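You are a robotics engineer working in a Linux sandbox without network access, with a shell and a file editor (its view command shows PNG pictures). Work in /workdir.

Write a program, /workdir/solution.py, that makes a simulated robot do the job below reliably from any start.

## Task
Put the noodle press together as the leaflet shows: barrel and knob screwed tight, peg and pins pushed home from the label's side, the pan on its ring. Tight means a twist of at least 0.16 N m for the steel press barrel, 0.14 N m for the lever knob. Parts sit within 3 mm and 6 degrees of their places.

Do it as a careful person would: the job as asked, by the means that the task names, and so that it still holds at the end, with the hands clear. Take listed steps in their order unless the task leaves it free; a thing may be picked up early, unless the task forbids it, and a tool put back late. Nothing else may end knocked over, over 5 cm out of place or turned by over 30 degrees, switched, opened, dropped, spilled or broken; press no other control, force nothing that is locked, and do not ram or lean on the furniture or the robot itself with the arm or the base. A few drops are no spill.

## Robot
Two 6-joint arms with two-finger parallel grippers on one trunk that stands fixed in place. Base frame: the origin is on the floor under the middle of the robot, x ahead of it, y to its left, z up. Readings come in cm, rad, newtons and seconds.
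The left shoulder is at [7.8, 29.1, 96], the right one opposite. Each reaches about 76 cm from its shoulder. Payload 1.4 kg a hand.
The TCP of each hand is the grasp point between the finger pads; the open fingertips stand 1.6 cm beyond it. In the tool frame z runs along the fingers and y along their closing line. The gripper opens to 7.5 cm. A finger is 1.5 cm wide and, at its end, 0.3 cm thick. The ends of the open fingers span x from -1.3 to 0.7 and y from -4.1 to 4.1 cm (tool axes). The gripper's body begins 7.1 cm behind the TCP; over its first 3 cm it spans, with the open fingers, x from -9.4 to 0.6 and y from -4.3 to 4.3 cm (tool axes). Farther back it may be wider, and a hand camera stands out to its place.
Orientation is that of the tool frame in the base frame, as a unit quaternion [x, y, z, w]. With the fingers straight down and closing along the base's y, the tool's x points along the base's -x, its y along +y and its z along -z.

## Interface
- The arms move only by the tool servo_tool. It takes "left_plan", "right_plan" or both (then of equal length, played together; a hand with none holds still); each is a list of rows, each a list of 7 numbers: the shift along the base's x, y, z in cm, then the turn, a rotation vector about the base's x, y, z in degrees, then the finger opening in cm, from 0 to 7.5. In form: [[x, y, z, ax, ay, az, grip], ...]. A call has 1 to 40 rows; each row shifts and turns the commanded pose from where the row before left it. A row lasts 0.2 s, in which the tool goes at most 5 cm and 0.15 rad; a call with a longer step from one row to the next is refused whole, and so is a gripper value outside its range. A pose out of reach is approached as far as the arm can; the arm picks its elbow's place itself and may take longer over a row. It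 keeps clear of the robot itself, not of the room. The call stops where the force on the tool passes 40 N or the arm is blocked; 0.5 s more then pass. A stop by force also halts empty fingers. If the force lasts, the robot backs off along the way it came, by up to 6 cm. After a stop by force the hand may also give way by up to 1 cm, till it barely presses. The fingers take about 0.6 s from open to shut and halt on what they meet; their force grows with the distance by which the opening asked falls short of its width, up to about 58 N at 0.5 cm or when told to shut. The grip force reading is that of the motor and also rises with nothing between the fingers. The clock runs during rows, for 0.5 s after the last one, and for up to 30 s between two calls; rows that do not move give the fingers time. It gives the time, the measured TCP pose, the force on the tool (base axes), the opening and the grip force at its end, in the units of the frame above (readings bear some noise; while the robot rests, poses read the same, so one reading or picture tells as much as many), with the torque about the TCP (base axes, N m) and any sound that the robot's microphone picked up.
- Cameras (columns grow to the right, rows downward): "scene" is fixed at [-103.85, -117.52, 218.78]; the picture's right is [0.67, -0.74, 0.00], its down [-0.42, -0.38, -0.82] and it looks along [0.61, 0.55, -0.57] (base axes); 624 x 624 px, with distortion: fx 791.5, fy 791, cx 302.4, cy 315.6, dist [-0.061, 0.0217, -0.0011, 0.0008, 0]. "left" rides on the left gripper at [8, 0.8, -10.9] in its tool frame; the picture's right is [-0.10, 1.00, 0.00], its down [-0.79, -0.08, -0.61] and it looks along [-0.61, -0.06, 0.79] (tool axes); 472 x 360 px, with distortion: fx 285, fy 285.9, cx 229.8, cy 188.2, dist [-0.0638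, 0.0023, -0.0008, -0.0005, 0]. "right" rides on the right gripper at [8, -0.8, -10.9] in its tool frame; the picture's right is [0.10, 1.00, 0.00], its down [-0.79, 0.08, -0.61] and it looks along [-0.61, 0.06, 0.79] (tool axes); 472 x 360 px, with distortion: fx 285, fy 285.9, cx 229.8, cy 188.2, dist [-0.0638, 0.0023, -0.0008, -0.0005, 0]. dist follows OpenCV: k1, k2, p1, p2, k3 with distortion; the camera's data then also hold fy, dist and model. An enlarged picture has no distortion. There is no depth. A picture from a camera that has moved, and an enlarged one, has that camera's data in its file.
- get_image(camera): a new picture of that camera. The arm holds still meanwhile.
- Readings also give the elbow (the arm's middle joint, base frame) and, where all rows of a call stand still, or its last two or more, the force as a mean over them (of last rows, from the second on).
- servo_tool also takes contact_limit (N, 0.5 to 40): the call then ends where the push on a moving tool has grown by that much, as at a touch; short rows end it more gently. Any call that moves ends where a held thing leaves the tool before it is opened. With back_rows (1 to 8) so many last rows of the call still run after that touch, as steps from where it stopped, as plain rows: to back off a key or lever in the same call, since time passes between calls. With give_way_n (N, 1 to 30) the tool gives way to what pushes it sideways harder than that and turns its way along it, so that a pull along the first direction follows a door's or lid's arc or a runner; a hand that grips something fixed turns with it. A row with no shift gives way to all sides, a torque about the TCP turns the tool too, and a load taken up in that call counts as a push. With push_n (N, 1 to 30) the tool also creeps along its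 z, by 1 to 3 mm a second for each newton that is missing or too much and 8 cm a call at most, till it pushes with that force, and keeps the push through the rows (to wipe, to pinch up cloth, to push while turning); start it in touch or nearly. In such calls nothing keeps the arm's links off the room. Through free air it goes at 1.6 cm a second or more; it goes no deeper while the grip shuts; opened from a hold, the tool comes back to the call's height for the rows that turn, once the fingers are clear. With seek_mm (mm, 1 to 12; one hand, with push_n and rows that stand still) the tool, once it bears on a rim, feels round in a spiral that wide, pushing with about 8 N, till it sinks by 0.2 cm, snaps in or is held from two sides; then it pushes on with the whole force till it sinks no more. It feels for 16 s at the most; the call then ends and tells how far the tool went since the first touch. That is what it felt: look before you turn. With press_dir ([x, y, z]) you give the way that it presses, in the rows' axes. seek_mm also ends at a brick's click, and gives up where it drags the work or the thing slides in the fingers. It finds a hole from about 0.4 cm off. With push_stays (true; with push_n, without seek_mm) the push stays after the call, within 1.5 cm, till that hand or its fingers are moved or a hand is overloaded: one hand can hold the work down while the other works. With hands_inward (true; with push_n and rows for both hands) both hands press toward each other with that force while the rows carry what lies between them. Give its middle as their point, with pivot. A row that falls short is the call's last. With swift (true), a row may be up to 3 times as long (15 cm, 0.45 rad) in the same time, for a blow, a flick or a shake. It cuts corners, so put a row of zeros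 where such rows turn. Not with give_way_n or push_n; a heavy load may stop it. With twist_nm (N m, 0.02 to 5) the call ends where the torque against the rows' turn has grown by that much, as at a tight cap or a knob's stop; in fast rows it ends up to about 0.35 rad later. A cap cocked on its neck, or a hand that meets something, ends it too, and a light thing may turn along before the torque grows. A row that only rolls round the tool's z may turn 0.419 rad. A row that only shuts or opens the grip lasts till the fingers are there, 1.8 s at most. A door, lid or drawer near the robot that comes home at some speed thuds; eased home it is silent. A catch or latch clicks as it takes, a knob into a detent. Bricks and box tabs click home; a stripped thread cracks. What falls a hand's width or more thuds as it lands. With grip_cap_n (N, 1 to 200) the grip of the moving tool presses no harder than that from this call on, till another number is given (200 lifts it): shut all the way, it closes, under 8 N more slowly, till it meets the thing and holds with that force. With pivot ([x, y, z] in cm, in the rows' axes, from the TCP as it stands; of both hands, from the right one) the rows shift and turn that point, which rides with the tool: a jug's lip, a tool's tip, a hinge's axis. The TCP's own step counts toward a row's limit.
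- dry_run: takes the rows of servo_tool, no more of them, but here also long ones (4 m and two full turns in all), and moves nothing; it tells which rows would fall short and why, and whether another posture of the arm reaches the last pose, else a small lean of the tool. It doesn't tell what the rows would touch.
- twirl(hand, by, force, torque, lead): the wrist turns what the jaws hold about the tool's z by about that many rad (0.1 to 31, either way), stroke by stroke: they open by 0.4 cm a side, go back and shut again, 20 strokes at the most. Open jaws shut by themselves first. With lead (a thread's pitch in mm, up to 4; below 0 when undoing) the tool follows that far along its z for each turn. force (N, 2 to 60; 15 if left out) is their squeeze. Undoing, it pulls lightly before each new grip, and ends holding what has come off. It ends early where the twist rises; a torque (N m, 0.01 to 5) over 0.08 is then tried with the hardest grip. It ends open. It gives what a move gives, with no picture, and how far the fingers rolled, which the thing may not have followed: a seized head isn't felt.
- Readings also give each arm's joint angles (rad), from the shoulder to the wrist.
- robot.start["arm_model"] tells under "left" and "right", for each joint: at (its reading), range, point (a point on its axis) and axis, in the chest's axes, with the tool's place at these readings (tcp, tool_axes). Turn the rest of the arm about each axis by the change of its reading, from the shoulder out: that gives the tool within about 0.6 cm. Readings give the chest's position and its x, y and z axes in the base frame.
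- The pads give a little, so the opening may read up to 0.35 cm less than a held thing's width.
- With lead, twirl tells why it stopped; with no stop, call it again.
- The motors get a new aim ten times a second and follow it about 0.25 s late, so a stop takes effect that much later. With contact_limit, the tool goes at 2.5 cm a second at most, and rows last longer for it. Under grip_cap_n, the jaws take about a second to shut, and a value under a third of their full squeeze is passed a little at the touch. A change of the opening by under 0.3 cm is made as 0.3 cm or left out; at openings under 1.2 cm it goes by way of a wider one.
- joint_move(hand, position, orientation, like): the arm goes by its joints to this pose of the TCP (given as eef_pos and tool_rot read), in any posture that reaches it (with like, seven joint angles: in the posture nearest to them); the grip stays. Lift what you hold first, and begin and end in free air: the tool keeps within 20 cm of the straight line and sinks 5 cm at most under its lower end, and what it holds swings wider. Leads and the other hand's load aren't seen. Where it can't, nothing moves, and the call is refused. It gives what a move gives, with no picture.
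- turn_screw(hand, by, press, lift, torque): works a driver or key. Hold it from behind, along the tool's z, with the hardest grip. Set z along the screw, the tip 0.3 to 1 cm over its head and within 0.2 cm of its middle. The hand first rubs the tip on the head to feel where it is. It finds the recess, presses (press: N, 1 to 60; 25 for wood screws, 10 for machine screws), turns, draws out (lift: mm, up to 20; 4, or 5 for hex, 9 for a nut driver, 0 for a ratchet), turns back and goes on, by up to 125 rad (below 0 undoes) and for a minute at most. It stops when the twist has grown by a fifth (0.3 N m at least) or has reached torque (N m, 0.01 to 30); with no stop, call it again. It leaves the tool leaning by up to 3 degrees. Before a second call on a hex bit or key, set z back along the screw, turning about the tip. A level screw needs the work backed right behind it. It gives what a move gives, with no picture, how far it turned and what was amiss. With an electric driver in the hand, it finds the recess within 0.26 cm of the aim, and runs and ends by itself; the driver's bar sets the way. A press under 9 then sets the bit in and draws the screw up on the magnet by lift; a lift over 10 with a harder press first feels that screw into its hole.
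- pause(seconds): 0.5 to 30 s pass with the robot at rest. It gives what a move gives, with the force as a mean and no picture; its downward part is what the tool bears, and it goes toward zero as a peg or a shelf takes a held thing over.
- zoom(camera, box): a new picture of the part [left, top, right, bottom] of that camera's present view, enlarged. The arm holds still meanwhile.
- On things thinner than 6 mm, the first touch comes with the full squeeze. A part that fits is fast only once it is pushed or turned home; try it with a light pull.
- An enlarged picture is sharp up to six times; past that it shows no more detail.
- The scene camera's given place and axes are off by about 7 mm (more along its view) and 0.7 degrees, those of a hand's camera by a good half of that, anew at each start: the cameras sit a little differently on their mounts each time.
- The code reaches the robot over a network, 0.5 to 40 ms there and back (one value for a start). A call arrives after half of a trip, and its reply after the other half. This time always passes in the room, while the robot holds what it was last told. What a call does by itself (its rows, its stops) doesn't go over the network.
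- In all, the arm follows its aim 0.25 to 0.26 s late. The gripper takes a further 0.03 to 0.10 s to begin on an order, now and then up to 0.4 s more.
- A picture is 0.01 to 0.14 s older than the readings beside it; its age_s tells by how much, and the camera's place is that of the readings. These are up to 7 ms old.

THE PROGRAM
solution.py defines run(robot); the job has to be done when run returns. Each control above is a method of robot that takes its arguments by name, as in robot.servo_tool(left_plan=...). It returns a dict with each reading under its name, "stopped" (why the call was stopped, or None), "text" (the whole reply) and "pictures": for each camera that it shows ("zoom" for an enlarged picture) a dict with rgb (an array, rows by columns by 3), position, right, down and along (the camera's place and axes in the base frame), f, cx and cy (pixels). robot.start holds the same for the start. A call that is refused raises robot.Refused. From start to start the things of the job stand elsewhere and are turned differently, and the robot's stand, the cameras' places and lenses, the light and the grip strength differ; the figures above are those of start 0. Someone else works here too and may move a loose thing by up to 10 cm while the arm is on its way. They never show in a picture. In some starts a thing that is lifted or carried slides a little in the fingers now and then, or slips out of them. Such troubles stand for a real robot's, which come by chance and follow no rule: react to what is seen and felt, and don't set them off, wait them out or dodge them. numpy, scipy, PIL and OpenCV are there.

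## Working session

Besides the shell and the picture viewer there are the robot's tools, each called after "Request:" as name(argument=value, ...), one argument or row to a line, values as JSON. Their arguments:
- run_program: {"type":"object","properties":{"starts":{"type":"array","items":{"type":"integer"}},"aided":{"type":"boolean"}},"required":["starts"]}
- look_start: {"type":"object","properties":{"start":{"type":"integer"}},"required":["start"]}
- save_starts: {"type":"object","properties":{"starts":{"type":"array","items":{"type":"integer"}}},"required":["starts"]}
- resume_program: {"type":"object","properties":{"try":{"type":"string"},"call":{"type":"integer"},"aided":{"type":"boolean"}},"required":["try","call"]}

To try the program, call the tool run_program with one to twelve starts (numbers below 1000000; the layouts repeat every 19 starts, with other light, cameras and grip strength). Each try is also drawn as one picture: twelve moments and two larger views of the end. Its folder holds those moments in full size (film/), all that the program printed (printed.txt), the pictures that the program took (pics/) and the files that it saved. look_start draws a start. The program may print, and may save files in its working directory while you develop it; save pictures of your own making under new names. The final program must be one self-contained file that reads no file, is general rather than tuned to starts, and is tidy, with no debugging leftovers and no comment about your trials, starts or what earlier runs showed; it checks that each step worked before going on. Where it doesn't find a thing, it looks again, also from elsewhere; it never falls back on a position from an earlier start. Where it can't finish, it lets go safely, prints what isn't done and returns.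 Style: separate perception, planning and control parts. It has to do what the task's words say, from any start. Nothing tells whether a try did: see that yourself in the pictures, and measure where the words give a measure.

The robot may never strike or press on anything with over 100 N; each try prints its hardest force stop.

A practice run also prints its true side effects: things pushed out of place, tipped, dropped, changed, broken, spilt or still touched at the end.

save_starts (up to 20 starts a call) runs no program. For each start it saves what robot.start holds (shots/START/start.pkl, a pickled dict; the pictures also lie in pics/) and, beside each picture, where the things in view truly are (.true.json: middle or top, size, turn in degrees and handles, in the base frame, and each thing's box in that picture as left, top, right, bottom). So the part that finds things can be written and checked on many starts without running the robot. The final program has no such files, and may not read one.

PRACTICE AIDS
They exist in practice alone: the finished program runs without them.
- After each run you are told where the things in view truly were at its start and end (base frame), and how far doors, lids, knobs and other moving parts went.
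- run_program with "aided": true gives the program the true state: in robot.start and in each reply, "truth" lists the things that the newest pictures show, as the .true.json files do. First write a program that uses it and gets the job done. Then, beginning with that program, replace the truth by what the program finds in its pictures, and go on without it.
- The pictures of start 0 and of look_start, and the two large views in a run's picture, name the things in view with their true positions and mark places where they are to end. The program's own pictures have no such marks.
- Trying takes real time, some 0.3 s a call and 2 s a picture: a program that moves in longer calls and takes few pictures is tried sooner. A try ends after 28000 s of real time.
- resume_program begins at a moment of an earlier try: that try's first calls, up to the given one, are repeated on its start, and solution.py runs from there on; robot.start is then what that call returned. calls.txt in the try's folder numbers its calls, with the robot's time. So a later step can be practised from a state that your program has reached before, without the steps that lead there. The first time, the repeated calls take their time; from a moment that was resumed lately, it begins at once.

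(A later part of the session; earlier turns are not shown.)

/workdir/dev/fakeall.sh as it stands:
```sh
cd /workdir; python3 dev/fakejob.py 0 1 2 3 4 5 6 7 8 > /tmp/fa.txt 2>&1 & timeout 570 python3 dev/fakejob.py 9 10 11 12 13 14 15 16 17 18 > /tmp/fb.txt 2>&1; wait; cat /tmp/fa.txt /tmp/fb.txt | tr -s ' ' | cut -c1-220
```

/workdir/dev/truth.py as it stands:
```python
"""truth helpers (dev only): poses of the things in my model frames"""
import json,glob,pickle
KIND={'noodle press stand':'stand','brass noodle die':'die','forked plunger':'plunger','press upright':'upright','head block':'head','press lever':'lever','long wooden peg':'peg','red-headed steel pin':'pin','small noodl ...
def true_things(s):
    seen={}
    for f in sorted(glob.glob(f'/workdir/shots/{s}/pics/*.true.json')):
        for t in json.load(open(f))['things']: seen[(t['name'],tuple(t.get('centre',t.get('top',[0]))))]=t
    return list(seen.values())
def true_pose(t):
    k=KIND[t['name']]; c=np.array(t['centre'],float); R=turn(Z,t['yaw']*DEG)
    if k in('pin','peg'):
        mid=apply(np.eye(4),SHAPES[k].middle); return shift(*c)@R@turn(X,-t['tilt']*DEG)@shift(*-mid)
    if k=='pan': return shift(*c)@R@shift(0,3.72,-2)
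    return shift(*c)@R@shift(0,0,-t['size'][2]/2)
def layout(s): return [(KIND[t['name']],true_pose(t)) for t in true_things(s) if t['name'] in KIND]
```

```bash
cd /workdir && ls dev src && (timeout 550 bash dev/fakeall.sh | head -24)
```

```text
dev:
att.py
base.py
base2.py
br.sh
build.py
contact.py
ends.py
exp1.py
exp2.py
exp3.py
exp4.py
exp5.py
exp6.py
exp_k.py
exp_settle.py
exp_survey.py
exp_trunk.py
fake.py
fakeall.sh
fakefault.py
fakejob.py
fakemove.py
fakeupset.py
final.py
geo.py
hooks.py
kin.py
leaflet.png
lg.sh
lib.py
lq.sh
models0.py
off.py
pics.py
qual.py
scr.py
shapefit.py
stack.py
stock.py
sub.py
sum.sh
truth.py
tune.py
ups.py
ups2.py

src:
a_geometry.py
b_kinematics.py
c1_vision.py
c2_finder.py
d_room.py
e_plan.py
f_control.py
g_job.py
h_main.py
0 OK 23s calls 462 sim 908 upri leve peg? die! | | | | upri | peg |0.3/99 | pin |0.3/99 pin |0.5/89 | knob | pan | 
1 OK 22s calls 434 sim 883 leve | | | | upri | peg |0.3/99 | pin |0.6/79 pin |0.6/79 PULL-head PULL-head head | knob | pan | 
2 OK 32s calls 485 sim 961 die upri leve pan die | barr | | | upri | peg |0.5/89 | pin! |0.6/79 pin |0.5/89 head | knob | | 
3 OK 28s calls 439 sim 881 die upri leve | | | | | peg |0.3/99 | pin |0.5/89 pin |0.6/79 head | knob | pan | 
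4 OK 23s calls 422 sim 865 die | barr | | upri! | upri | peg! |0.5/89 | pin |0.6/79 |0.5/25 head | knob | | 
5 OK 26s calls 395 sim 818 leve | | | | | |0.5/89 | pin |0.3/99 pin |0.6/79 head | knob | | 
6 OK 27s calls 426 sim 845 die leve pin? | | | | | peg |0.3/99 | |0.3/99 pin |0.3/99 PULL-head PULL-head head | knob | | 
7 OK 24s calls 406 sim 831 leve | | | | upri | peg |0.5/89 | |0.3/99 pin |0.6/79 PULL-head PULL-head | knob | pan | 
8 OK 24s calls 430 sim 881 leve peg | | | | upri | |0.3/99 | pin |0.5/89 pin |0.6/79 head | knob | pan | 
9 OK 19s calls 440 sim 869 knob upri | barr | | | | peg |0.5/89 leve | pin |0.6/79 pin |0.6/79 head | | | 
10 OK 23s calls 444 sim 878 upri leve? barr | | plun | | upri | peg |0.5/89 | |0.3/99 pin |0.3/99 head | knob | | 
11 OK 27s calls 466 sim 915 die leve | barr | | | upri | peg |0.5/89 | pin! |0.5/89 pin |0.6/79 head | knob | pan | 
12 OK 25s calls 406 sim 816 plun leve peg pan | | | | | |0.3/99 | pin |0.6/79 pin |0.5/89 head | | | 
13 OK 23s calls 381 sim 770 leve! peg | | plun | | | |0.3/99 | pin |0.3/99 pin |0.6/79 | | pan | 
14 OK 25s calls 452 sim 901 upri upri leve? peg | | | | | |0.3/99 leve | |0.3/99 pin |0.5/89 head | knob | pan | 
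15 OK 23s calls 402 sim 826 die | | | | | peg |0.3/99 leve | |0.3/99 pin |0.5/89 head | knob | pan | 
16 OK 22s calls 436 sim 868 leve pin | | | | | peg |0.5/89 | |0.6/79 pin |0.6/79 head | knob | pan | 
17 OK 29s calls 449 sim 912 die leve | | | | upri | peg |0.5/89 | pin |0.5/89 pin |0.6/79 head | knob | pan | 
18 OK 20s calls 410 sim 823 leve | | | | | peg |0.3/99 | pin |0.3/99 pin |0.5/89 PULL-head PULL-head head | | | 
```

```bash
cd /workdir && (K=4 timeout 500 python3 dev/fakefault.py 1 2 | tail -20)
```

```text
1 OK 36s 16 faults 
2 OK 51s 24 faults 
```

```bash
cd /workdir && python3 dev/final.py; wc solution.py; python3 -m py_compile solution.py && diff /tmp/final_053.py solution.py
```

```text
/workdir/solution.py 3165 lines; longest 141
unused var accept mask
unused var accept mask
unused var votes total
unused var votes total
unused var candidates score
unused var candidates score
undefined set()
  3164  19981 167949 solution.py
896a897,898
> # The point by which a thing is looked for, where that is not its middle.
> HUBS = {"pin": -0.9 * Y}
981c983,984
<         rest = shift(*-apply(rest, shape.middle)[:2], 0) @ rest
---
>         hub = HUBS.get(kind, shape.middle)
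>         rest, span = shift(*-apply(rest, hub)[:2], 0) @ rest, min(shape.radius + norm(hub - shape.middle), 12)
1000c1003
<         cells = np.argwhere((cv2.dilate(groups[0][1].max(0), np.ones((13, 13) if kind == "pin" else (5, 5))) > 0.3) & self.allowed)
---
>         cells = np.argwhere((cv2.dilate(groups[0][1].max(0), np.ones((5, 5))) > 0.3) & self.allowed)
1003c1006
<         yaws = np.linspace(0, period * DEG, int(period * DEG * min(shape.radius, 12) / 0.7) + 1, endpoint=False)
---
>         yaws = np.linspace(0, period * DEG, int(period * DEG * span / 0.7) + 1, endpoint=False)
1018c1021
<             alike = np.abs(wrap(yaws - yaws[k], period * DEG)) < 0.6
---
>             alike = np.abs(wrap(yaws - yaws[k], period * DEG)) < (4.0 if kind in HUBS else 0.6)
1045c1048
<         """The best-fitting body of a kind, or None. Colours do not tell which way a squat thing on its side points."""
---
>         """The best-fitting body of a kind, or None. Colours may not tell which way a pin or an upset squat thing points."""
1048,1050c1051,1053
<         middles = [(colour, pose, shift(*apply(pose, SHAPES[kind].middle))) for colour, pose in candidates]
<         spun = [(colour, middle @ spin @ inv(middle) @ pose) for colour, pose, middle in middles for spin in turns(Z, 15)[1:]
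<                 if abs(pose[2, 2]) < 0.9 and SHAPES[kind].radius < 5]
---
>         hubs = [(colour, pose, shift(*apply(pose, HUBS.get(kind, SHAPES[kind].middle)))) for colour, pose in candidates]
>         spun = [(colour, hub @ spin @ inv(hub) @ pose) for colour, pose, hub in hubs for spin in turns(Z, 15)[1:]
>                 if (abs(pose[2, 2]) < 0.9) != (kind == "pin") and SHAPES[kind].radius < 5]
1137c1140
<         self.missing, self.last_seen = list(INVENTORY), []
---
>         self.missing, self.last_seen = list(INVENTORY), {}
1173c1176
<         self.last_seen.append(body.middle())
---
>         self.last_seen.setdefault(body.kind, []).append(body.middle())
1186a1190,1203
>     def follow(self, pictures):
>         """Fit the things on the bench anew, as one that has been nudged would hide what now lies in its old place."""
>         finder = Finder(pictures, [])
>         for body in [b for b in self.bodies if b.carrier is None and b.kind not in ("stand", "leaflet")]:
>             before, views, fits = body.pose(), finder.best_pictures(body, 5), []
>             for widen in (1, 4, 8):
>                 stand_on_bench(body, before, on_top(0.25 * widen, 1.5 * widen))
>                 quality, count = fit(views, [body], self.bodies)[body]
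>                 fits.append((quality * (count > 60) - 0.015 * widen, body.pose()))
>                 if fits[-1][0] > 0.55:
>                     break
>             quality, pose = max(fits, key=lambda f: f[0])
>             stand_on_bench(body, pose if quality > 0.42 else before, on_top(0.3, 2))
> 
1195a1213
>             self.last_seen.pop("stand", None)
1204,1205d1221
<         if not self.missing:
<             self.last_seen = []
1676c1692
<     def clearance(self, transfer):
---
>     def clearance(self, transfer, width):
1678c1694
<         space = self.space(transfer.arm, opening(transfer.width), [transfer.body])
---
>         space = self.space(transfer.arm, width, [transfer.body])
1680a1697,1710
>     def best_opening(self, transfer):
>         """In a tight place, the opening that leaves the fingers as much room outside as inside."""
>         widths = np.linspace(opening(transfer.width), transfer.width + 1.2, 6)
>         return float(max(widths, key=lambda w: min(self.clearance(transfer, w) + 0.6, (w - transfer.width) / 2)))
> 
>     def setting_down(self, arm, spot, planned):
>         """The tool's pose that puts its part on a spot. A part that has swung is levelled as far as the hand has room."""
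>         space, level = self.space(arm, arm.width, unseen=False), spot @ inv(arm.held.local())
>         tools = np.array([blend(level, planned, share) for share in np.linspace(0, 1, 7)])
>         lowest = np.array([apply(tool @ arm.held.local(), arm.held.shape.skin)[:, 2].min() for tool in tools])
>         tools[:, 2, 3] += lowest[0] - lowest
>         *gaps, planned_gap = np.nan_to_num(space.gaps(space.joints(np.array([*tools, planned]))), nan=-9.0)
>         return tools[np.minimum(gaps, np.clip(planned_gap, -1, 0) - 0.7).argmax()]
> 
1957a1988,1992
>     def nearest_to_post(self, places):
>         """The loose part that comes nearest to the hand which drags the stand."""
>         post = cKDTree(bench_poses(places)[:, :3] @ np.r_[HOLDS["stand"][0][0], 1])
>         return min(self.room.loose(), key=lambda b: post.query(apply(b.pose(), b.shape.skin))[0].min())
> 
2308,2310c2343,2345
<     def rise(self, arm):
<         """Bring the hand above all that may stand on the bench, by the way that it has most room on."""
<         tool, lid = arm.tool(), Space(arm, self.room.unknown(), None, arm.width)
---
>     def rise(self, arm, alone=False):
>         """Bring the hand above all that may stand on the bench; the other arm makes way if it has to."""
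>         tool, lid, other = arm.tool(), Space(arm, self.room.unknown(), None, arm.width), self.rig.other(arm)
2313c2348
<         known = self.planner.space(arm, arm.width, other=self.rig.other(arm).joints(), load=True, unseen=False)
---
>         known = self.planner.space(arm, arm.width, other=other.joints(), load=True, unseen=False)
2322c2357,2365
<         self.rig.travel(arm, find_path(known, arm.joints(), q[costs.argmin()] if len(q) else parking(arm)))
---
>         try:
>             corners = find_path(known, arm.joints(), q[costs.argmin()] if len(q) else parking(arm), trail=arm.trail)
>         except Stuck:
>             if alone or is_parked(other):
>                 raise
>             self.rise(other, alone=True)
>             self.park(other)
>             return self.rise(arm, alone=True)
>         self.rig.travel(arm, corners)
2407,2409c2450,2452
<             area = REACH_AREA
<             if room.last_seen and count < 9:
<                 area = area[norm(area[:, None] - np.array(room.last_seen)[:, :2]).min(1) < 5 * count]
---
>             area, places = REACH_AREA, [place[:2] for kind in room.missing for place in room.last_seen.get(kind, [])]
>             if places and count < 9:
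>                 area = area[norm(area[:, None] - places).min(1) < 5 * count]
2411a2455
>             room.follow(pictures)
2416a2461,2462
>                 if body.kind not in room.missing:
>                     room.last_seen.pop(body.kind, None)
2419c2465
<         room.missing, room.last_seen = [], []
---
>         room.missing = []
2451a2498,2499
>         if arm.grip < transfer.width + 1.9:
>             self.rig.settle(arm, backed(tool, 2.5), within=0.2, angle=2.0, axis=tool[:3, 2], along=0.5, tries=3)
2468c2516,2517
<         arm.grip, needed = opening(transfer.width), min(self.planner.clearance(transfer) - 0.3, 0.4)
---
>         arm.grip = self.planner.best_opening(transfer)
>         needed = min(self.planner.clearance(transfer, arm.grip) - 0.3, 0.4)
2470c2519
<         if self.refind(body, [self.rig.picture(arm.hand)]) > 1.5 or not self.planner.clearance(transfer) > needed:
---
>         if self.refind(body, [self.rig.picture(arm.hand)]) > 1.5 or not self.planner.clearance(transfer, arm.grip) > needed:
2504,2505c2553,2554
<         body = arm.held
<         self.begin_way(arm, bench_ways(spot @ inv(body.local()))[::-1])
---
>         body, planned = arm.held, spot @ inv(arm.held.local())
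>         self.begin_way(arm, bench_ways(planned)[::-1])
2507c2556
<         tool, foot = spot @ inv(body.local()), apply(body.local(), np.zeros(3))
---
>         tool, foot = self.planner.setting_down(arm, spot, planned), apply(body.local(), np.zeros(3))
2511c2560
<         stand_on_bench(body, moved(spot, np.r_[(arm.tool() - tool)[:2, 3], 0]), on_top(0.3, 3))
---
>         stand_on_bench(body, moved(spot, (body.middle() - apply(spot, body.shape.middle)) * (1, 1, 0)), on_top(0.3, 3))
2619,2620c2668,2670
<             if blocking:
<                 self.relay(blocking[0], places)
---
>             strokes = not blocking and self.planner.strokes(places, first_only=True)
>             if strokes:
>                 self.drag(*strokes[0])
2622c2672
<                 self.drag(*self.planner.strokes(places, first_only=True)[0])
---
>                 self.relay(blocking[0] if blocking else self.planner.nearest_to_post(places), places)
```

```bash
cd /workdir && cp solution.py /tmp/final_055.py && rm -rf /tmp/src_055 && cp -r src /tmp/src_055; grep -n "open(\|import \|truth" solution.py | head -20
```

```text
6:import contextlib
7:import itertools
8:import re
10:import cv2
11:import numpy as np
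12:from scipy.spatial import ConvexHull, cKDTree
13:from scipy.spatial.transform import Rotation
```

Request:
run_program(
  starts=[188,189,190,191,192,193,194,195,196,197,198,199],
)

```text
start 188: the program ran to its end; ended at 2061 s after 1150 calls; force stops 0; side effects: none; picture: runs/055_start188/film.png
truly, at the start (base frame, cm): noodle press stand middle [51.9, 7.3, 83.9], turned -105.0 degrees; brass noodle die middle [29.3, 29.5, 75.2], turned -165.0 degrees; forked plunger middle [31.4, 36.9, 79.0], turned -175.0 degrees; press upright middle [28.5, -13.1, 82.5], turned 62.0 degrees; press upright middle [51.6, -31.0, 82.5], turned -9.0 degrees; head block middle [68.3, -23.8, 74.9], turned -154.0 degrees; press lever middle [32.8, 8.3, 75.3], turned -111.0 degrees; long wooden peg middle [27.2, -21.8, 74.6], turned -31.0 degrees; red-headed steel pin middle [65.7, -14.0, 74.6], turned -41.0 degrees; red-headed steel pin middle [58.7, -34.0, 74.6], turned 132.0 degrees; small noodle pan middle [61.9, 44.1, 76.0], turned 33.0 degrees; steel press barrel middle [38.5, 40.5, 76.5], turned 74.0 degrees; lever knob middle [38.1, -37.5, 75.7], turned 179.0 degrees; pin rest middle [34.5, -20.0, 75.0], turned -90.0 degrees; slotted block middle [52.0, -17.0, 75.3], turned -90.0 degrees
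truly, at the end (base frame, cm): noodle press stand middle [41.2, 23.2, 83.9], turned -159.0 degrees; brass noodle die middle [37.5, 21.8, 85.9], turned 81.0 degrees; forked plunger middle [37.5, 21.8, 90.0], turned -160.0 degrees; press upright middle [50.7, 24.9, 91.0], turned -159.0 degrees; press upright middle [49.4, 28.3, 91.0], turned 21.0 degrees; head block middle [50.1, 26.6, 98.4], turned -159.0 degrees; press lever middle [38.1, 22.0, 93.8], turned -159.0 degrees; long wooden peg middle [49.8, 27.3, 84.0], turned -159.0 degrees; red-headed steel pin middle [37.6, 21.6, 93.8], turned -160.0 degrees; red-headed steel pin middle [49.8, 27.2, 93.8], turned -159.0 degrees; small noodle pan middle [36.1, 25.2, 77.6], turned -159.0 degrees; steel press barrel middle [37.5, 21.8, 89.0], turned -175.0 degrees; pin rest middle [34.5, -20.0, 75.0], turned -90.0 degrees
The noodle press is put together.

start 189: the program ran to its end; ended at 2796 s after 1387 calls; force stops 0; side effects: none; picture: runs/055_start189/film.png
truly, at the start (base frame, cm): noodle press stand middle [51.6, 12.3, 83.9], turned -13.0 degrees; brass noodle die middle [39.3, 37.1, 75.2], turned 67.0 degrees; forked plunger middle [28.7, 44.2, 79.0], turned -57.0 degrees; press upright middle [41.8, -13.8, 82.5], turned -167.0 degrees; press upright middle [51.2, -15.3, 82.5], turned -159.0 degrees; head block middle [73.2, -9.9, 74.9], turned -104.0 degrees; press lever middle [30.5, 22.1, 75.3], turned -80.0 degrees; long wooden peg middle [27.3, -19.0, 74.6], turned 151.0 degrees; red-headed steel pin middle [60.4, -21.7, 74.6], turned 112.0 degrees; red-headed steel pin middle [36.4, -26.9, 74.6], turned 112.0 degrees; small noodle pan middle [54.9, 54.5, 76.0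], turned -114.0 degrees; steel press barrel middle [35.7, 47.9, 76.5], turned 6.0 degrees; lever knob middle [28.4, -5.4, 75.7], turned -80.0 degrees; pin rest middle [34.5, -10.0, 75.0], turned -90.0 degrees; slotted block middle [52.0, -7.0, 75.3], turned -90.0 degrees
truly, at the end (base frame, cm): noodle press stand middle [40.7, 22.9, 83.9], turned -159.0 degrees; brass noodle die middle [36.9, 21.5, 85.9], turned -40.0 degrees; forked plunger middle [36.9, 21.5, 90.0], turned -159.0 degrees; press upright middle [48.9, 28.0, 91.0], turned 21.0 degrees; press upright middle [50.2, 24.6, 91.0], turned -159.0 degrees; head block middle [49.5, 26.3, 98.4], turned -159.0 degrees; press lever middle [37.6, 21.8, 93.8], turned -159.0 degrees; red-headed steel pin middle [37.0, 21.4, 93.8], turned -158.0 degrees; small noodle pan middle [35.5, 25.0, 77.6], turned -159.0 degrees; steel press barrel middle [36.9, 21.5, 89.0], turned 53.0 degrees; lever knob middle [26.0, 17.3, 95.8], turned 134.0 degrees
The noodle press is put together.

start 190: the program ran to its end; ended at 2129 s after 1214 calls; force stops 0; side effects: none; picture: runs/055_start190/film.png
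truly, at the start (base frame, cm): noodle press stand middle [52.9, 15.2, 83.9], turned -87.0 degrees; brass noodle die middle [61.3, 42.9, 75.2], turned -36.0 degrees; forked plunger middle [52.4, 40.0, 79.0], turned 163.0 degrees; press upright middle [55.1, -18.6, 82.5], turned 0.0 degrees; press upright middle [36.4, 24.6, 82.5], turned -130.0 degrees; head block middle [34.7, 3.2, 74.9], turned -87.0 degrees; press lever middle [28.0, 31.1, 75.3], turned 93.0 degrees; long wooden peg middle [29.9, 10.4, 74.6], turned -104.0 degrees; red-headed steel pin middle [30.4, -24.8, 74.6], turned -137.0 degrees; red-headed steel pin middle [56.5, -25.8, 74.6], turned 82.0 degrees; small noodle pan middle [44.7, 57.0, 76.0], turned -162.0 degrees; steel press barrel middle [38.3, 40.7, 76.5], turned 119.0 degrees; lever knob middle [63.6, -7.6, 75.7], turned -87.0 degrees; pin rest middle [34.5, -10.0, 75.0], turned -90.0 degrees; slotted block middle [52.0, -7.0, 75.3], turned -90.0 degrees
truly, at the end (base frame, cm): noodle press stand middle [42.1, 23.3, 83.9], turned -158.0 degrees; brass noodle die middle [38.4, 21.8, 85.9], turned 141.0 degrees; press upright middle [50.2, 28.4, 91.0], turned 22.0 degrees; press upright middle [51.6, 25.1, 91.0], turned -158.0 degrees; head block middle [50.9, 26.8, 98.4], turned 22.0 degrees; press lever middle [39.0, 22.1, 93.8], turned -158.0 degrees; long wooden peg middle [50.7, 27.5, 84.0], turned -158.0 degrees; red-headed steel pin middle [50.6, 27.4, 93.8], turned -159.0 degrees; small noodle pan middle [36.8, 25.2, 77.6], turned -158.0 degrees; steel press barrel middle [38.4, 21.8, 89.0], turned -71.0 degrees; lever knob middle [27.4, 17.5, 95.8], turned -56.0 degrees
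The noodle press is put together.

start 191: the program ran to its end; ended at 2100 s after 1138 calls; force stops 0; side effects: none; picture: runs/055_start191/film.png
truly, at the start (base frame, cm): noodle press stand middle [54.1, 26.9, 83.9], turned 94.0 degrees; brass noodle die middle [31.6, 51.6, 75.2], turned -62.0 degrees; forked plunger middle [60.4, 7.5, 79.0], turned 64.0 degrees; press upright middle [31.9, -4.3, 82.5], turned -28.0 degrees; press upright middle [65.6, -12.3, 82.5], turned -102.0 degrees; head block middle [67.7, 1.0, 74.9], turned -164.0 degrees; press lever middle [34.5, 22.0, 75.3], turned -109.0 degrees; long wooden peg middle [44.8, 1.9, 74.6], turned 5.0 degrees; red-headed steel pin middle [55.4, -13.0, 74.6], turned -114.0 degrees; red-headed steel pin middle [49.3, -20.5, 74.6], turned -123.0 degrees; small noodle pan middle [59.0, 62.0, 76.0], turned 5.0 degrees; steel press barrel middle [44.6, 49.3, 76.5], turned -71.0 degrees; lever knob middle [40.3, -18.2, 75.7], turned -148.0 degrees; pin rest middle [39.5, -5.0, 75.0], turned -90.0 degrees; slotted block middle [57.0, -2.0, 75.3], turned -90.0 degrees
truly, at the end (base frame, cm): noodle press stand middle [40.9, 22.4, 83.9], turned -155.0 degrees; brass noodle die middle [37.3, 20.7, 85.9], turned 145.0 degrees; forked plunger middle [37.3, 20.7, 90.0], turned 24.0 degrees; press upright middle [50.3, 24.7, 91.0], turned 25.0 degrees; press upright middle [48.8, 28.0, 91.0], turned -155.0 degrees; head block middle [49.6, 26.4, 98.4], turned 25.0 degrees; press lever middle [38.0, 21.0, 93.8], turned -155.0 degrees; red-headed steel pin middle [37.4, 20.5, 93.8], turned -155.0 degrees; small noodle pan middle [35.7, 24.1, 77.6], turned -155.0 degrees;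 steel press barrel middle [37.3, 20.7, 89.0], turned -78.0 degrees; lever knob middle [26.7, 15.7, 95.8], turned -128.0 degrees
The noodle press is put together.

start 192: the program ran to its end; ended at 2012 s after 1206 calls; force stops 0; side effects: none; picture: runs/055_start192/film.png
truly, at the start (base frame, cm): noodle press stand middle [55.0, 10.3, 83.9], turned 77.0 degrees; brass noodle die middle [32.2, 25.0, 75.2], turned 68.0 degrees; forked plunger middle [30.9, 52.9, 79.0], turned 44.0 degrees; press upright middle [32.6, 5.9, 82.5], turned -73.0 degrees; press upright middle [46.2, -36.0, 82.5], turned 36.0 degrees; head block middle [61.0, -27.3, 74.9], turned -173.0 degrees; press lever middle [25.9, 15.4, 75.3], turned -88.0 degrees; long wooden peg middle [41.1, -16.1, 74.6], turned -170.0 degrees; red-headed steel pin middle [32.6, -17.0, 75.6], turned -72.0 degrees; red-headed steel pin middle [50.1, -24.4, 74.6], turned -1.0 degrees; small noodle pan middle [51.7, 45.6, 76.0], turned -160.0 degrees; steel press barrel middle [33.2, 42.6, 76.5], turned -13.0 degrees; lever knob middle [61.9, -13.1, 75.7], turned 88.0 degrees; pin rest middle [33.1, -16.8, 75.0], turned -72.0 degrees; slotted block middle [52.0, -12.0, 75.3], turned -90.0 degrees
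truly, at the end (base frame, cm): noodle press stand middle [40.5, 22.5, 83.9], turned -156.0 degrees; brass noodle die middle [36.9, 20.8, 85.9], turned 83.0 degrees; forked plunger middle [36.9, 20.9, 90.0], turned 23.0 degrees; press upright middle [49.9, 24.6, 91.0], turned 24.0 degrees; press upright middle [48.5, 28.0, 91.0], turned 24.0 degrees; head block middle [49.2, 26.3, 98.4], turned -156.0 degrees; press lever middle [37.5, 21.2, 93.8], turned -156.0 degrees; long wooden peg middle [48.9, 26.9, 84.0], turned -156.0 degrees; red-headed steel pin middle [36.9, 20.7, 93.8], turned -156.0 degrees; red-headed steel pin middle [48.9, 27.0, 93.8], turned -155.0 degrees; small noodle pan middle [35.3, 24.3, 77.6], turned -156.0 degrees; steel press barrel middle [36.9, 20.8, 89.0], turned 100.0 degrees
The noodle press is put together.

start 193: the program ran to its end; ended at 2373 s after 1314 calls; force stops 0; side effects: none; picture: runs/055_start193/film.png
truly, at the start (base frame, cm): noodle press stand middle [55.5, 28.0, 83.9], turned -90.0 degrees; brass noodle die middle [36.5, 18.5, 75.2], turned -77.0 degrees; forked plunger middle [68.1, 19.8, 79.0], turned 118.0 degrees; press upright middle [69.3, 3.5, 82.5], turned -97.0 degrees; press upright middle [31.9, 8.1, 82.5], turned 28.0 degrees; head block middle [54.7, -10.1, 74.9], turned -9.0 degrees; press lever middle [43.8, 26.5, 75.3], turned -84.0 degrees; long wooden peg middle [46.8, -6.8, 74.6], turned 15.0 degrees; red-headed steel pin middle [39.0, 0.0, 75.6], turned -90.0 degrees; red-headed steel pin middle [32.6, -10.9, 74.6], turned -98.0 degrees; small noodle pan middle [48.6, 65.2, 76.0], turned 111.0 degrees; steel press barrel middle [38.1, 50.5, 76.5], turned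 31.0 degrees; lever knob middle [40.3, -13.6, 75.7], turned -7.0 degrees; pin rest middle [39.5, 0.0, 75.0], turned -90.0 degrees; slotted block middle [57.0, 3.0, 75.3], turned -90.0 degrees
truly, at the end (base frame, cm): noodle press stand middle [41.1, 23.1, 83.9], turned -158.0 degrees; brass noodle die middle [37.4, 21.6, 85.9], turned -38.0 degrees; forked plunger middle [37.4, 21.6, 90.0], turned -159.0 degrees; press upright middle [49.3, 28.3, 91.0], turned -158.0 degrees; press upright middle [50.6, 25.0, 91.0], turned 22.0 degrees; head block middle [50.0, 26.7, 98.4], turned 22.0 degrees; press lever middle [38.1, 21.9, 93.8], turned -158.0 degrees; long wooden peg middle [49.7, 27.3, 84.0], turned -158.0 degrees; red-headed steel pin middle [37.5, 21.5, 93.8], turned -158.0 degrees; red-headed steel pin middle [49.7, 27.3, 93.8], turned -159.0 degrees; small noodle pan middle [36.1, 25.2, 77.6], turned -158.0 degrees; steel press barrel middle [37.4, 21.6, 89.0], turned 114.0 degrees; lever knob middle [26.6, 17.3, 95.8], turned -99.0 degrees
The noodle press is put together.

start 194: the program ran to its end; ended at 2075 s after 1153 calls; force stops 0; side effects: none; picture: runs/055_start194/film.png
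truly, at the start (base frame, cm): noodle press stand middle [49.9, 6.5, 83.9], turned 117.0 degrees; brass noodle die middle [47.2, 28.9, 75.2], turned -36.0 degrees; forked plunger middle [25.8, 5.2, 79.0], turned -130.0 degrees; press upright middle [55.0, -24.9, 82.5], turned 10.0 degrees; press upright middle [67.6, -25.1, 82.5], turned 175.0 degrees; head block middle [52.3, -33.3, 74.9], turned -176.0 degrees; press lever middle [32.6, 46.9, 75.3], turned 112.0 degrees; long wooden peg middle [35.9, -16.0, 75.6], turned -96.0 degrees; red-headed steel pin middle [34.8, -38.3, 74.6], turned -176.0 degrees; red-headed steel pin middle [43.8, -16.3, 74.6], turned -180.0 degrees; small noodle pan middle [56.5, 48.5, 76.0], turned -84.0 degrees; steel press barrel middle [63.4, 32.7, 76.5], turned 82.0 degrees; lever knob middle [70.3, -30.6, 75.7], turned 148.0 degrees; pin rest middle [34.5, -20.9, 75.0], turned -96.0 degrees
truly, at the end (base frame, cm): noodle press stand middle [40.7, 23.0, 83.9], turned -157.0 degrees; brass noodle die middle [37.0, 21.4, 85.9], turned -37.0 degrees; forked plunger middle [37.0, 21.4, 90.0], turned 23.0 degrees; press upright middle [50.1, 25.1, 91.0], turned 23.0 degrees; press upright middle [48.7, 28.4, 91.0], turned -157.0 degrees; head block middle [49.4, 26.7, 98.4], turned -157.0 degrees; press lever middle [37.6, 21.7, 93.8], turned -157.0 degrees; long wooden peg middle [49.1, 27.4, 84.0], turned -157.0 degrees; red-headed steel pin middle [49.0, 27.5, 93.8], turned -157.0 degrees; red-headed steel pin middle [37.0, 21.3, 93.8], turned -157.0 degrees; small noodle pan middle [35.4, 24.8, 77.6], turned -156.0 degrees; steel press barrel middle [37.0, 21.4, 89.0], turned 21.0 degrees; lever knob middle [26.1, 16.8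, 95.8], turned 19.0 degrees; pin rest middle [34.5, -20.9, 75.0], turned -96.0 degrees
The noodle press is put together.

start 195: the program ran to its end; ended at 1999 s after 1124 calls; force stops 0; side effects: none; picture: runs/055_start195/film.png
truly, at the start (base frame, cm): noodle press stand middle [58.1, 21.0, 83.9], turned 87.0 degrees; brass noodle die middle [32.1, 48.2, 75.2], turned 176.0 degrees; forked plunger middle [68.6, 52.8, 79.0], turned -170.0 degrees; press upright middle [48.6, 2.2, 82.5], turned 148.0 degrees; press upright middle [44.9, 10.2, 82.5], turned -44.0 degrees; head block middle [75.1, -16.1, 74.9], turned -87.0 degrees; press lever middle [36.7, 17.8, 75.3], turned -97.0 degrees; long wooden peg middle [29.6, -6.4, 74.6], turned 47.0 degrees; red-headed steel pin middle [46.3, -18.7, 74.6], turned 14.0 degrees; red-headed steel pin middle [53.6, -29.9, 74.6], turned -36.0 degrees; small noodle pan middle [49.4, 53.7, 76.0], turned -57.0 degrees; steel press barrel middle [32.6, 55.8, 76.5], turned 177.0 degrees; lever knob middle [38.5, -29.4, 75.7], turned -91.0 degrees; pin rest middle [39.5, -10.0, 75.0], turned -90.0 degrees; slotted block middle [57.0, -7.0, 75.3], turned -90.0 degrees
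truly, at the end (base frame, cm): noodle press stand middle [41.2, 22.0, 83.9], turned -156.0 degrees; brass noodle die middle [37.6, 20.4, 85.9], turned 143.0 degrees; forked plunger middle [37.6, 20.4, 90.0], turned -156.0 degrees; press upright middle [50.7, 24.2, 91.0], turned -156.0 degrees; press upright middle [49.2, 27.5, 91.0], turned 24.0 degrees; head block middle [50.0, 25.8, 98.4], turned -156.0 degrees; press lever middle [38.3, 20.7, 93.8], turned -156.0 degrees; long wooden peg middle [49.6, 26.5, 84.0], turned -156.0 degrees; red-headed steel pin middle [37.6, 20.2, 93.8], turned -156.0 degrees; red-headed steel pin middle [49.6, 26.4, 93.8], turned -156.0 degrees; small noodle pan middle [35.9, 23.7, 77.6], turned -155.0 degrees; steel press barrel middle [37.6, 20.4, 89.0], turned 156.0 degrees; lever knob middle [26.9, 15.6, 95.8], turned 74.0 degrees
The noodle press is put together.

start 196: the program ran to its end; ended at 2117 s after 1186 calls; force stops 0; side effects: none; picture: runs/055_start196/film.png
truly, at the start (base frame, cm): noodle press stand middle [52.0, 23.8, 83.9], turned -94.0 degrees; brass noodle die middle [28.7, 19.8, 75.2], turned 119.0 degrees; forked plunger middle [36.1, 65.8, 79.0], turned -17.0 degrees; press upright middle [29.2, -4.5, 82.5], turned 93.0 degrees; press upright middle [49.9, -11.5, 82.5], turned -154.0 degrees; head block middle [74.6, -9.6, 74.9], turned -159.0 degrees; press lever middle [37.8, 44.0, 75.3], turned 91.0 degrees; long wooden peg middle [32.8, -20.9, 74.6], turned 119.0 degrees; red-headed steel pin middle [36.2, 21.8, 74.6], turned 150.0 degrees; red-headed steel pin middle [52.3, -20.3, 74.6], turned -78.0 degrees; small noodle pan middle [64.7, 61.7, 76.0], turned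 -74.0 degrees; steel press barrel middle [31.5, 57.5, 76.5], turned -113.0 degrees; lever knob middle [36.6, -28.8, 75.7], turned 76.0 degrees; pin rest middle [34.5, -5.0, 75.0], turned -90.0 degrees; slotted block middle [52.0, -2.0, 75.3], turned -90.0 degrees
truly, at the end (base frame, cm): noodle press stand middle [42.1, 23.2, 83.9], turned -158.0 degrees; brass noodle die middle [38.3, 21.8, 85.9], turned 21.0 degrees; forked plunger middle [38.3, 21.8, 90.0], turned 20.0 degrees; press upright middle [51.6, 25.1, 91.0], turned -158.0 degrees; press upright middle [50.2, 28.4, 91.0], turned -158.0 degrees; head block middle [50.9, 26.7, 98.4], turned -158.0 degrees; press lever middle [38.9, 22.1, 93.8], turned -158.0 degrees; long wooden peg middle [50.6, 27.4, 84.0], turned -158.0 degrees; red-headed steel pin middle [50.5, 27.5, 93.8], turned -157.0 degrees; red-headed steel pin middle [38.4, 21.7, 93.8], turned -159.0 degrees; small noodle pan middle [36.8, 25.2, 77.6], turned -159.0 degrees; steel press barrel middle [38.3, 21.8, 89.0], turned 40.0 degrees; lever knob middle [27.4, 17.5, 95.8], turned 169.0 degrees
The noodle press is put together.

start 197: the program ran to its end; ended at 2469 s after 1353 calls; force stops 0; side effects: none; picture: runs/055_start197/film.png
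truly, at the start (base frame, cm): noodle press stand middle [54.3, 26.0, 83.9], turned -91.0 degrees; brass noodle die middle [48.4, 45.5, 75.2], turned -9.0 degrees; forked plunger middle [38.1, 58.0, 79.0], turned 164.0 degrees; press upright middle [67.1, -22.0, 82.5], turned 57.0 degrees; press upright middle [29.6, -11.0, 82.5], turned 147.0 degrees; head block middle [73.2, -7.9, 74.9], turned -122.0 degrees; press lever middle [34.8, 23.2, 75.3], turned -128.0 degrees; long wooden peg middle [34.6, 6.2, 75.6], turned -76.0 degrees; red-headed steel pin middle [40.8, -24.2, 74.6], turned -149.0 degrees; red-headed steel pin middle [25.4, 5.2, 74.6], turned 16.0 degrees; small noodle pan middle [71.0, 60.3, 76.0], turned 163.0 degrees; steel press barrel middle [39.7, 42.1, 76.5], turned 150.0 degrees; lever knob middle [40.4, -16.3, 75.7], turned -119.0 degrees; pin rest middle [34.9, 1.1, 75.0], turned -76.0 degrees; slotted block middle [52.0, -2.0, 75.3], turned -90.0 degrees
truly, at the end (base frame, cm): noodle press stand middle [41.6, 23.1, 83.9], turned -156.0 degrees; brass noodle die middle [38.0, 21.5, 85.9], turned -156.0 degrees; press upright middle [49.6, 28.5, 91.0], turned 24.0 degrees; press upright middle [51.0, 25.2, 91.0], turned -156.0 degrees; head block middle [50.3, 26.9, 98.4], turned -156.0 degrees; press lever middle [38.6, 21.8, 93.8], turned -156.0 degrees; long wooden peg middle [50.0, 27.5, 84.0], turned -156.0 degrees; red-headed steel pin middle [50.0, 27.5, 93.8], turned -155.0 degrees; small noodle pan middle [36.3, 24.9, 77.6], turned -157.0 degrees; steel press barrel middle [38.0, 21.5, 89.0], turned -129.0 degrees; lever knob middle [27.2, 16.8, 95.8], turned -120.0 degrees
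The noodle press is put together.

start 198: the program ran to its end; ended at 1956 s after 1141 calls; force stops 0; side effects: none; picture: runs/055_start198/film.png
truly, at the start (base frame, cm): noodle press stand middle [53.6, 27.5, 83.9], turned -64.0 degrees; brass noodle die middle [55.8, 51.9, 75.2], turned 43.0 degrees; forked plunger middle [30.3, 50.0, 79.0], turned 106.0 degrees; press upright middle [56.8, -14.9, 82.5], turned -55.0 degrees; press upright middle [39.6, -3.2, 82.5], turned -72.0 degrees; head block middle [70.3, -6.4, 74.9], turned -94.0 degrees; press lever middle [31.9, 32.7, 75.3], turned -111.0 degrees; long wooden peg middle [27.1, 11.2, 74.6], turned 22.0 degrees; red-headed steel pin middle [37.4, -11.4, 74.6], turned 77.0 degrees; red-headed steel pin middle [45.4, -12.7, 74.6], turned 23.0 degrees; small noodle pan middle [64.1, 70.0, 76.0], turned 15.0 degrees; steel press barrel middle [35.1, 60.7, 76.5], turned -120.0 degrees; lever knob middle [37.0, -18.4, 75.7], turned 77.0 degrees; pin rest middle [34.5, 0.0, 75.0], turned -90.0 degrees; slotted block middle [45.7, 0.6, 75.3], turned -70.0 degrees
truly, at the end (base frame, cm): noodle press stand middle [41.7, 23.2, 83.9], turned -156.0 degrees; brass noodle die middle [38.0, 21.6, 85.9], turned -97.0 degrees; press upright middle [49.6, 28.6, 91.0], turned -156.0 degrees; press upright middle [51.0, 25.3, 91.0], turned 24.0 degrees; head block middle [50.3, 27.0, 98.4], turned -156.0 degrees; press lever middle [38.5, 21.9, 93.8], turned -157.0 degrees; long wooden peg middle [50.1, 27.6, 84.0], turned -156.0 degrees; red-headed steel pin middle [50.0, 27.6, 93.8], turned -156.0 degrees; small noodle pan middle [36.6, 25.0, 77.6], turned -157.0 degrees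; steel press barrel middle [38.0, 21.6, 89.0], turned -158.0 degrees; lever knob middle [27.1, 16.9, 95.8], turned -89.0 degrees
The noodle press is put together.

start 199: the program ran to its end; ended at 2131 s after 1215 calls; force stops 0; side effects: none; picture: runs/055_start199/film.png
truly, at the start (base frame, cm): noodle press stand middle [54.4, 28.2, 83.9], turned -91.0 degrees; brass noodle die middle [58.7, 52.4, 75.2], turned -169.0 degrees; forked plunger middle [41.3, 37.8, 79.0], turned -4.0 degrees; press upright middle [69.9, 16.9, 82.5], turned 119.0 degrees; press upright middle [68.6, 23.1, 82.5], turned -12.0 degrees; head block middle [53.1, -12.0, 74.9], turned 174.0 degrees; press lever middle [36.4, 55.6, 75.3], turned 81.0 degrees; long wooden peg middle [46.5, -14.6, 74.6], turned -12.0 degrees; red-headed steel pin middle [33.7, -14.1, 74.6], turned 108.0 degrees; red-headed steel pin middle [33.7, -5.1, 74.6], turned -165.0 degrees; small noodle pan middle [54.1, 71.3, 76.0], turned -75.0 degrees; steel press barrel middle [66.9, 55.2, 76.5], turned 18.0 degrees; lever knob middle [34.3, 20.0, 75.7], turned 87.0 degrees; pin rest middle [39.5, 0.0, 75.0], turned -90.0 degrees; slotted block middle [57.0, 3.0, 75.3], turned -90.0 degrees
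truly, at the end (base frame, cm): noodle press stand middle [40.7, 23.0, 83.9], turned -159.0 degrees; brass noodle die middle [36.9, 21.6, 85.9], turned 81.0 degrees; forked plunger middle [36.9, 21.6, 90.0], turned 20.0 degrees; press upright middle [48.9, 28.1, 91.0], turned 21.0 degrees; press upright middle [50.2, 24.7, 91.0], turned 21.0 degrees; head block middle [49.6, 26.4, 98.4], turned 21.0 degrees; press lever middle [37.6, 21.9, 93.8], turned -160.0 degrees; red-headed steel pin middle [49.2, 27.2, 93.8], turned -159.0 degrees; red-headed steel pin middle [37.0, 21.5, 93.8], turned -160.0 degrees; small noodle pan middle [35.6, 25.0, 77.6], turned -159.0 degrees; steel press barrel middle [36.9, 21.6, 89.0], turned -126.0 degrees; lever knob middle [25.9, 17.5, 95.8], turned -151.0 degrees
The noodle press is put together.
```

```bash
cd /workdir; cat dev/ends.py; for d in runs/055_*; do echo $d; cat $d/printed.txt | head -5; done; ls runs/055_start188 | head; python3 dev/ends.py 055
```

```text
"""python3 dev/ends.py NNN -> /tmp/v.png: of each try's last wide pictures, the one that shows most red and wood"""
import sys,glob,os,cv2,numpy as np
ims=[]
for d in sorted(glob.glob('/workdir/runs/%s_start*'%sys.argv[1])):
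    fs=sorted((f for f in glob.glob(d+'/pics/*.png') if f.endswith(('left.png','right.png')) and 'zoom' not in f),key=lambda f:int(os.path.basename(f).split('_')[0]))[-2:]
    def wood(f): im=cv2.imread(f).astype(int); return ((im[...,2]>im[...,1]*1.3+10)).mean()
    im=np.hstack([cv2.resize(cv2.imread(f),(330,252),interpolation=cv2.INTER_AREA) for f in fs]); cv2.putText(im,d.split('start')[1],(4,22),0,.8,(0,255,255),2); ims.append(im)
ims+=[0*ims[0]]*(-len(ims)%3)
cv2.imwrite('/tmp/v.png',np.vstack([np.hstack(ims[i:i+3]) for i in range(0,len(ims),3)]))
runs/055_start188
The noodle press is put together.
runs/055_start189
The noodle press is put together.
runs/055_start190
The noodle press is put together.
runs/055_start191
The noodle press is put together.
runs/055_start192
The noodle press is put together.
runs/055_start193
The noodle press is put together.
runs/055_start194
The noodle press is put together.
runs/055_start195
The noodle press is put together.
runs/055_start196
The noodle press is put together.
runs/055_start197
The noodle press is put together.
runs/055_start198
The noodle press is put together.
runs/055_start199
The noodle press is put together.
calls.txt
film
film.png
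pics
printed.txt
solution.py
```

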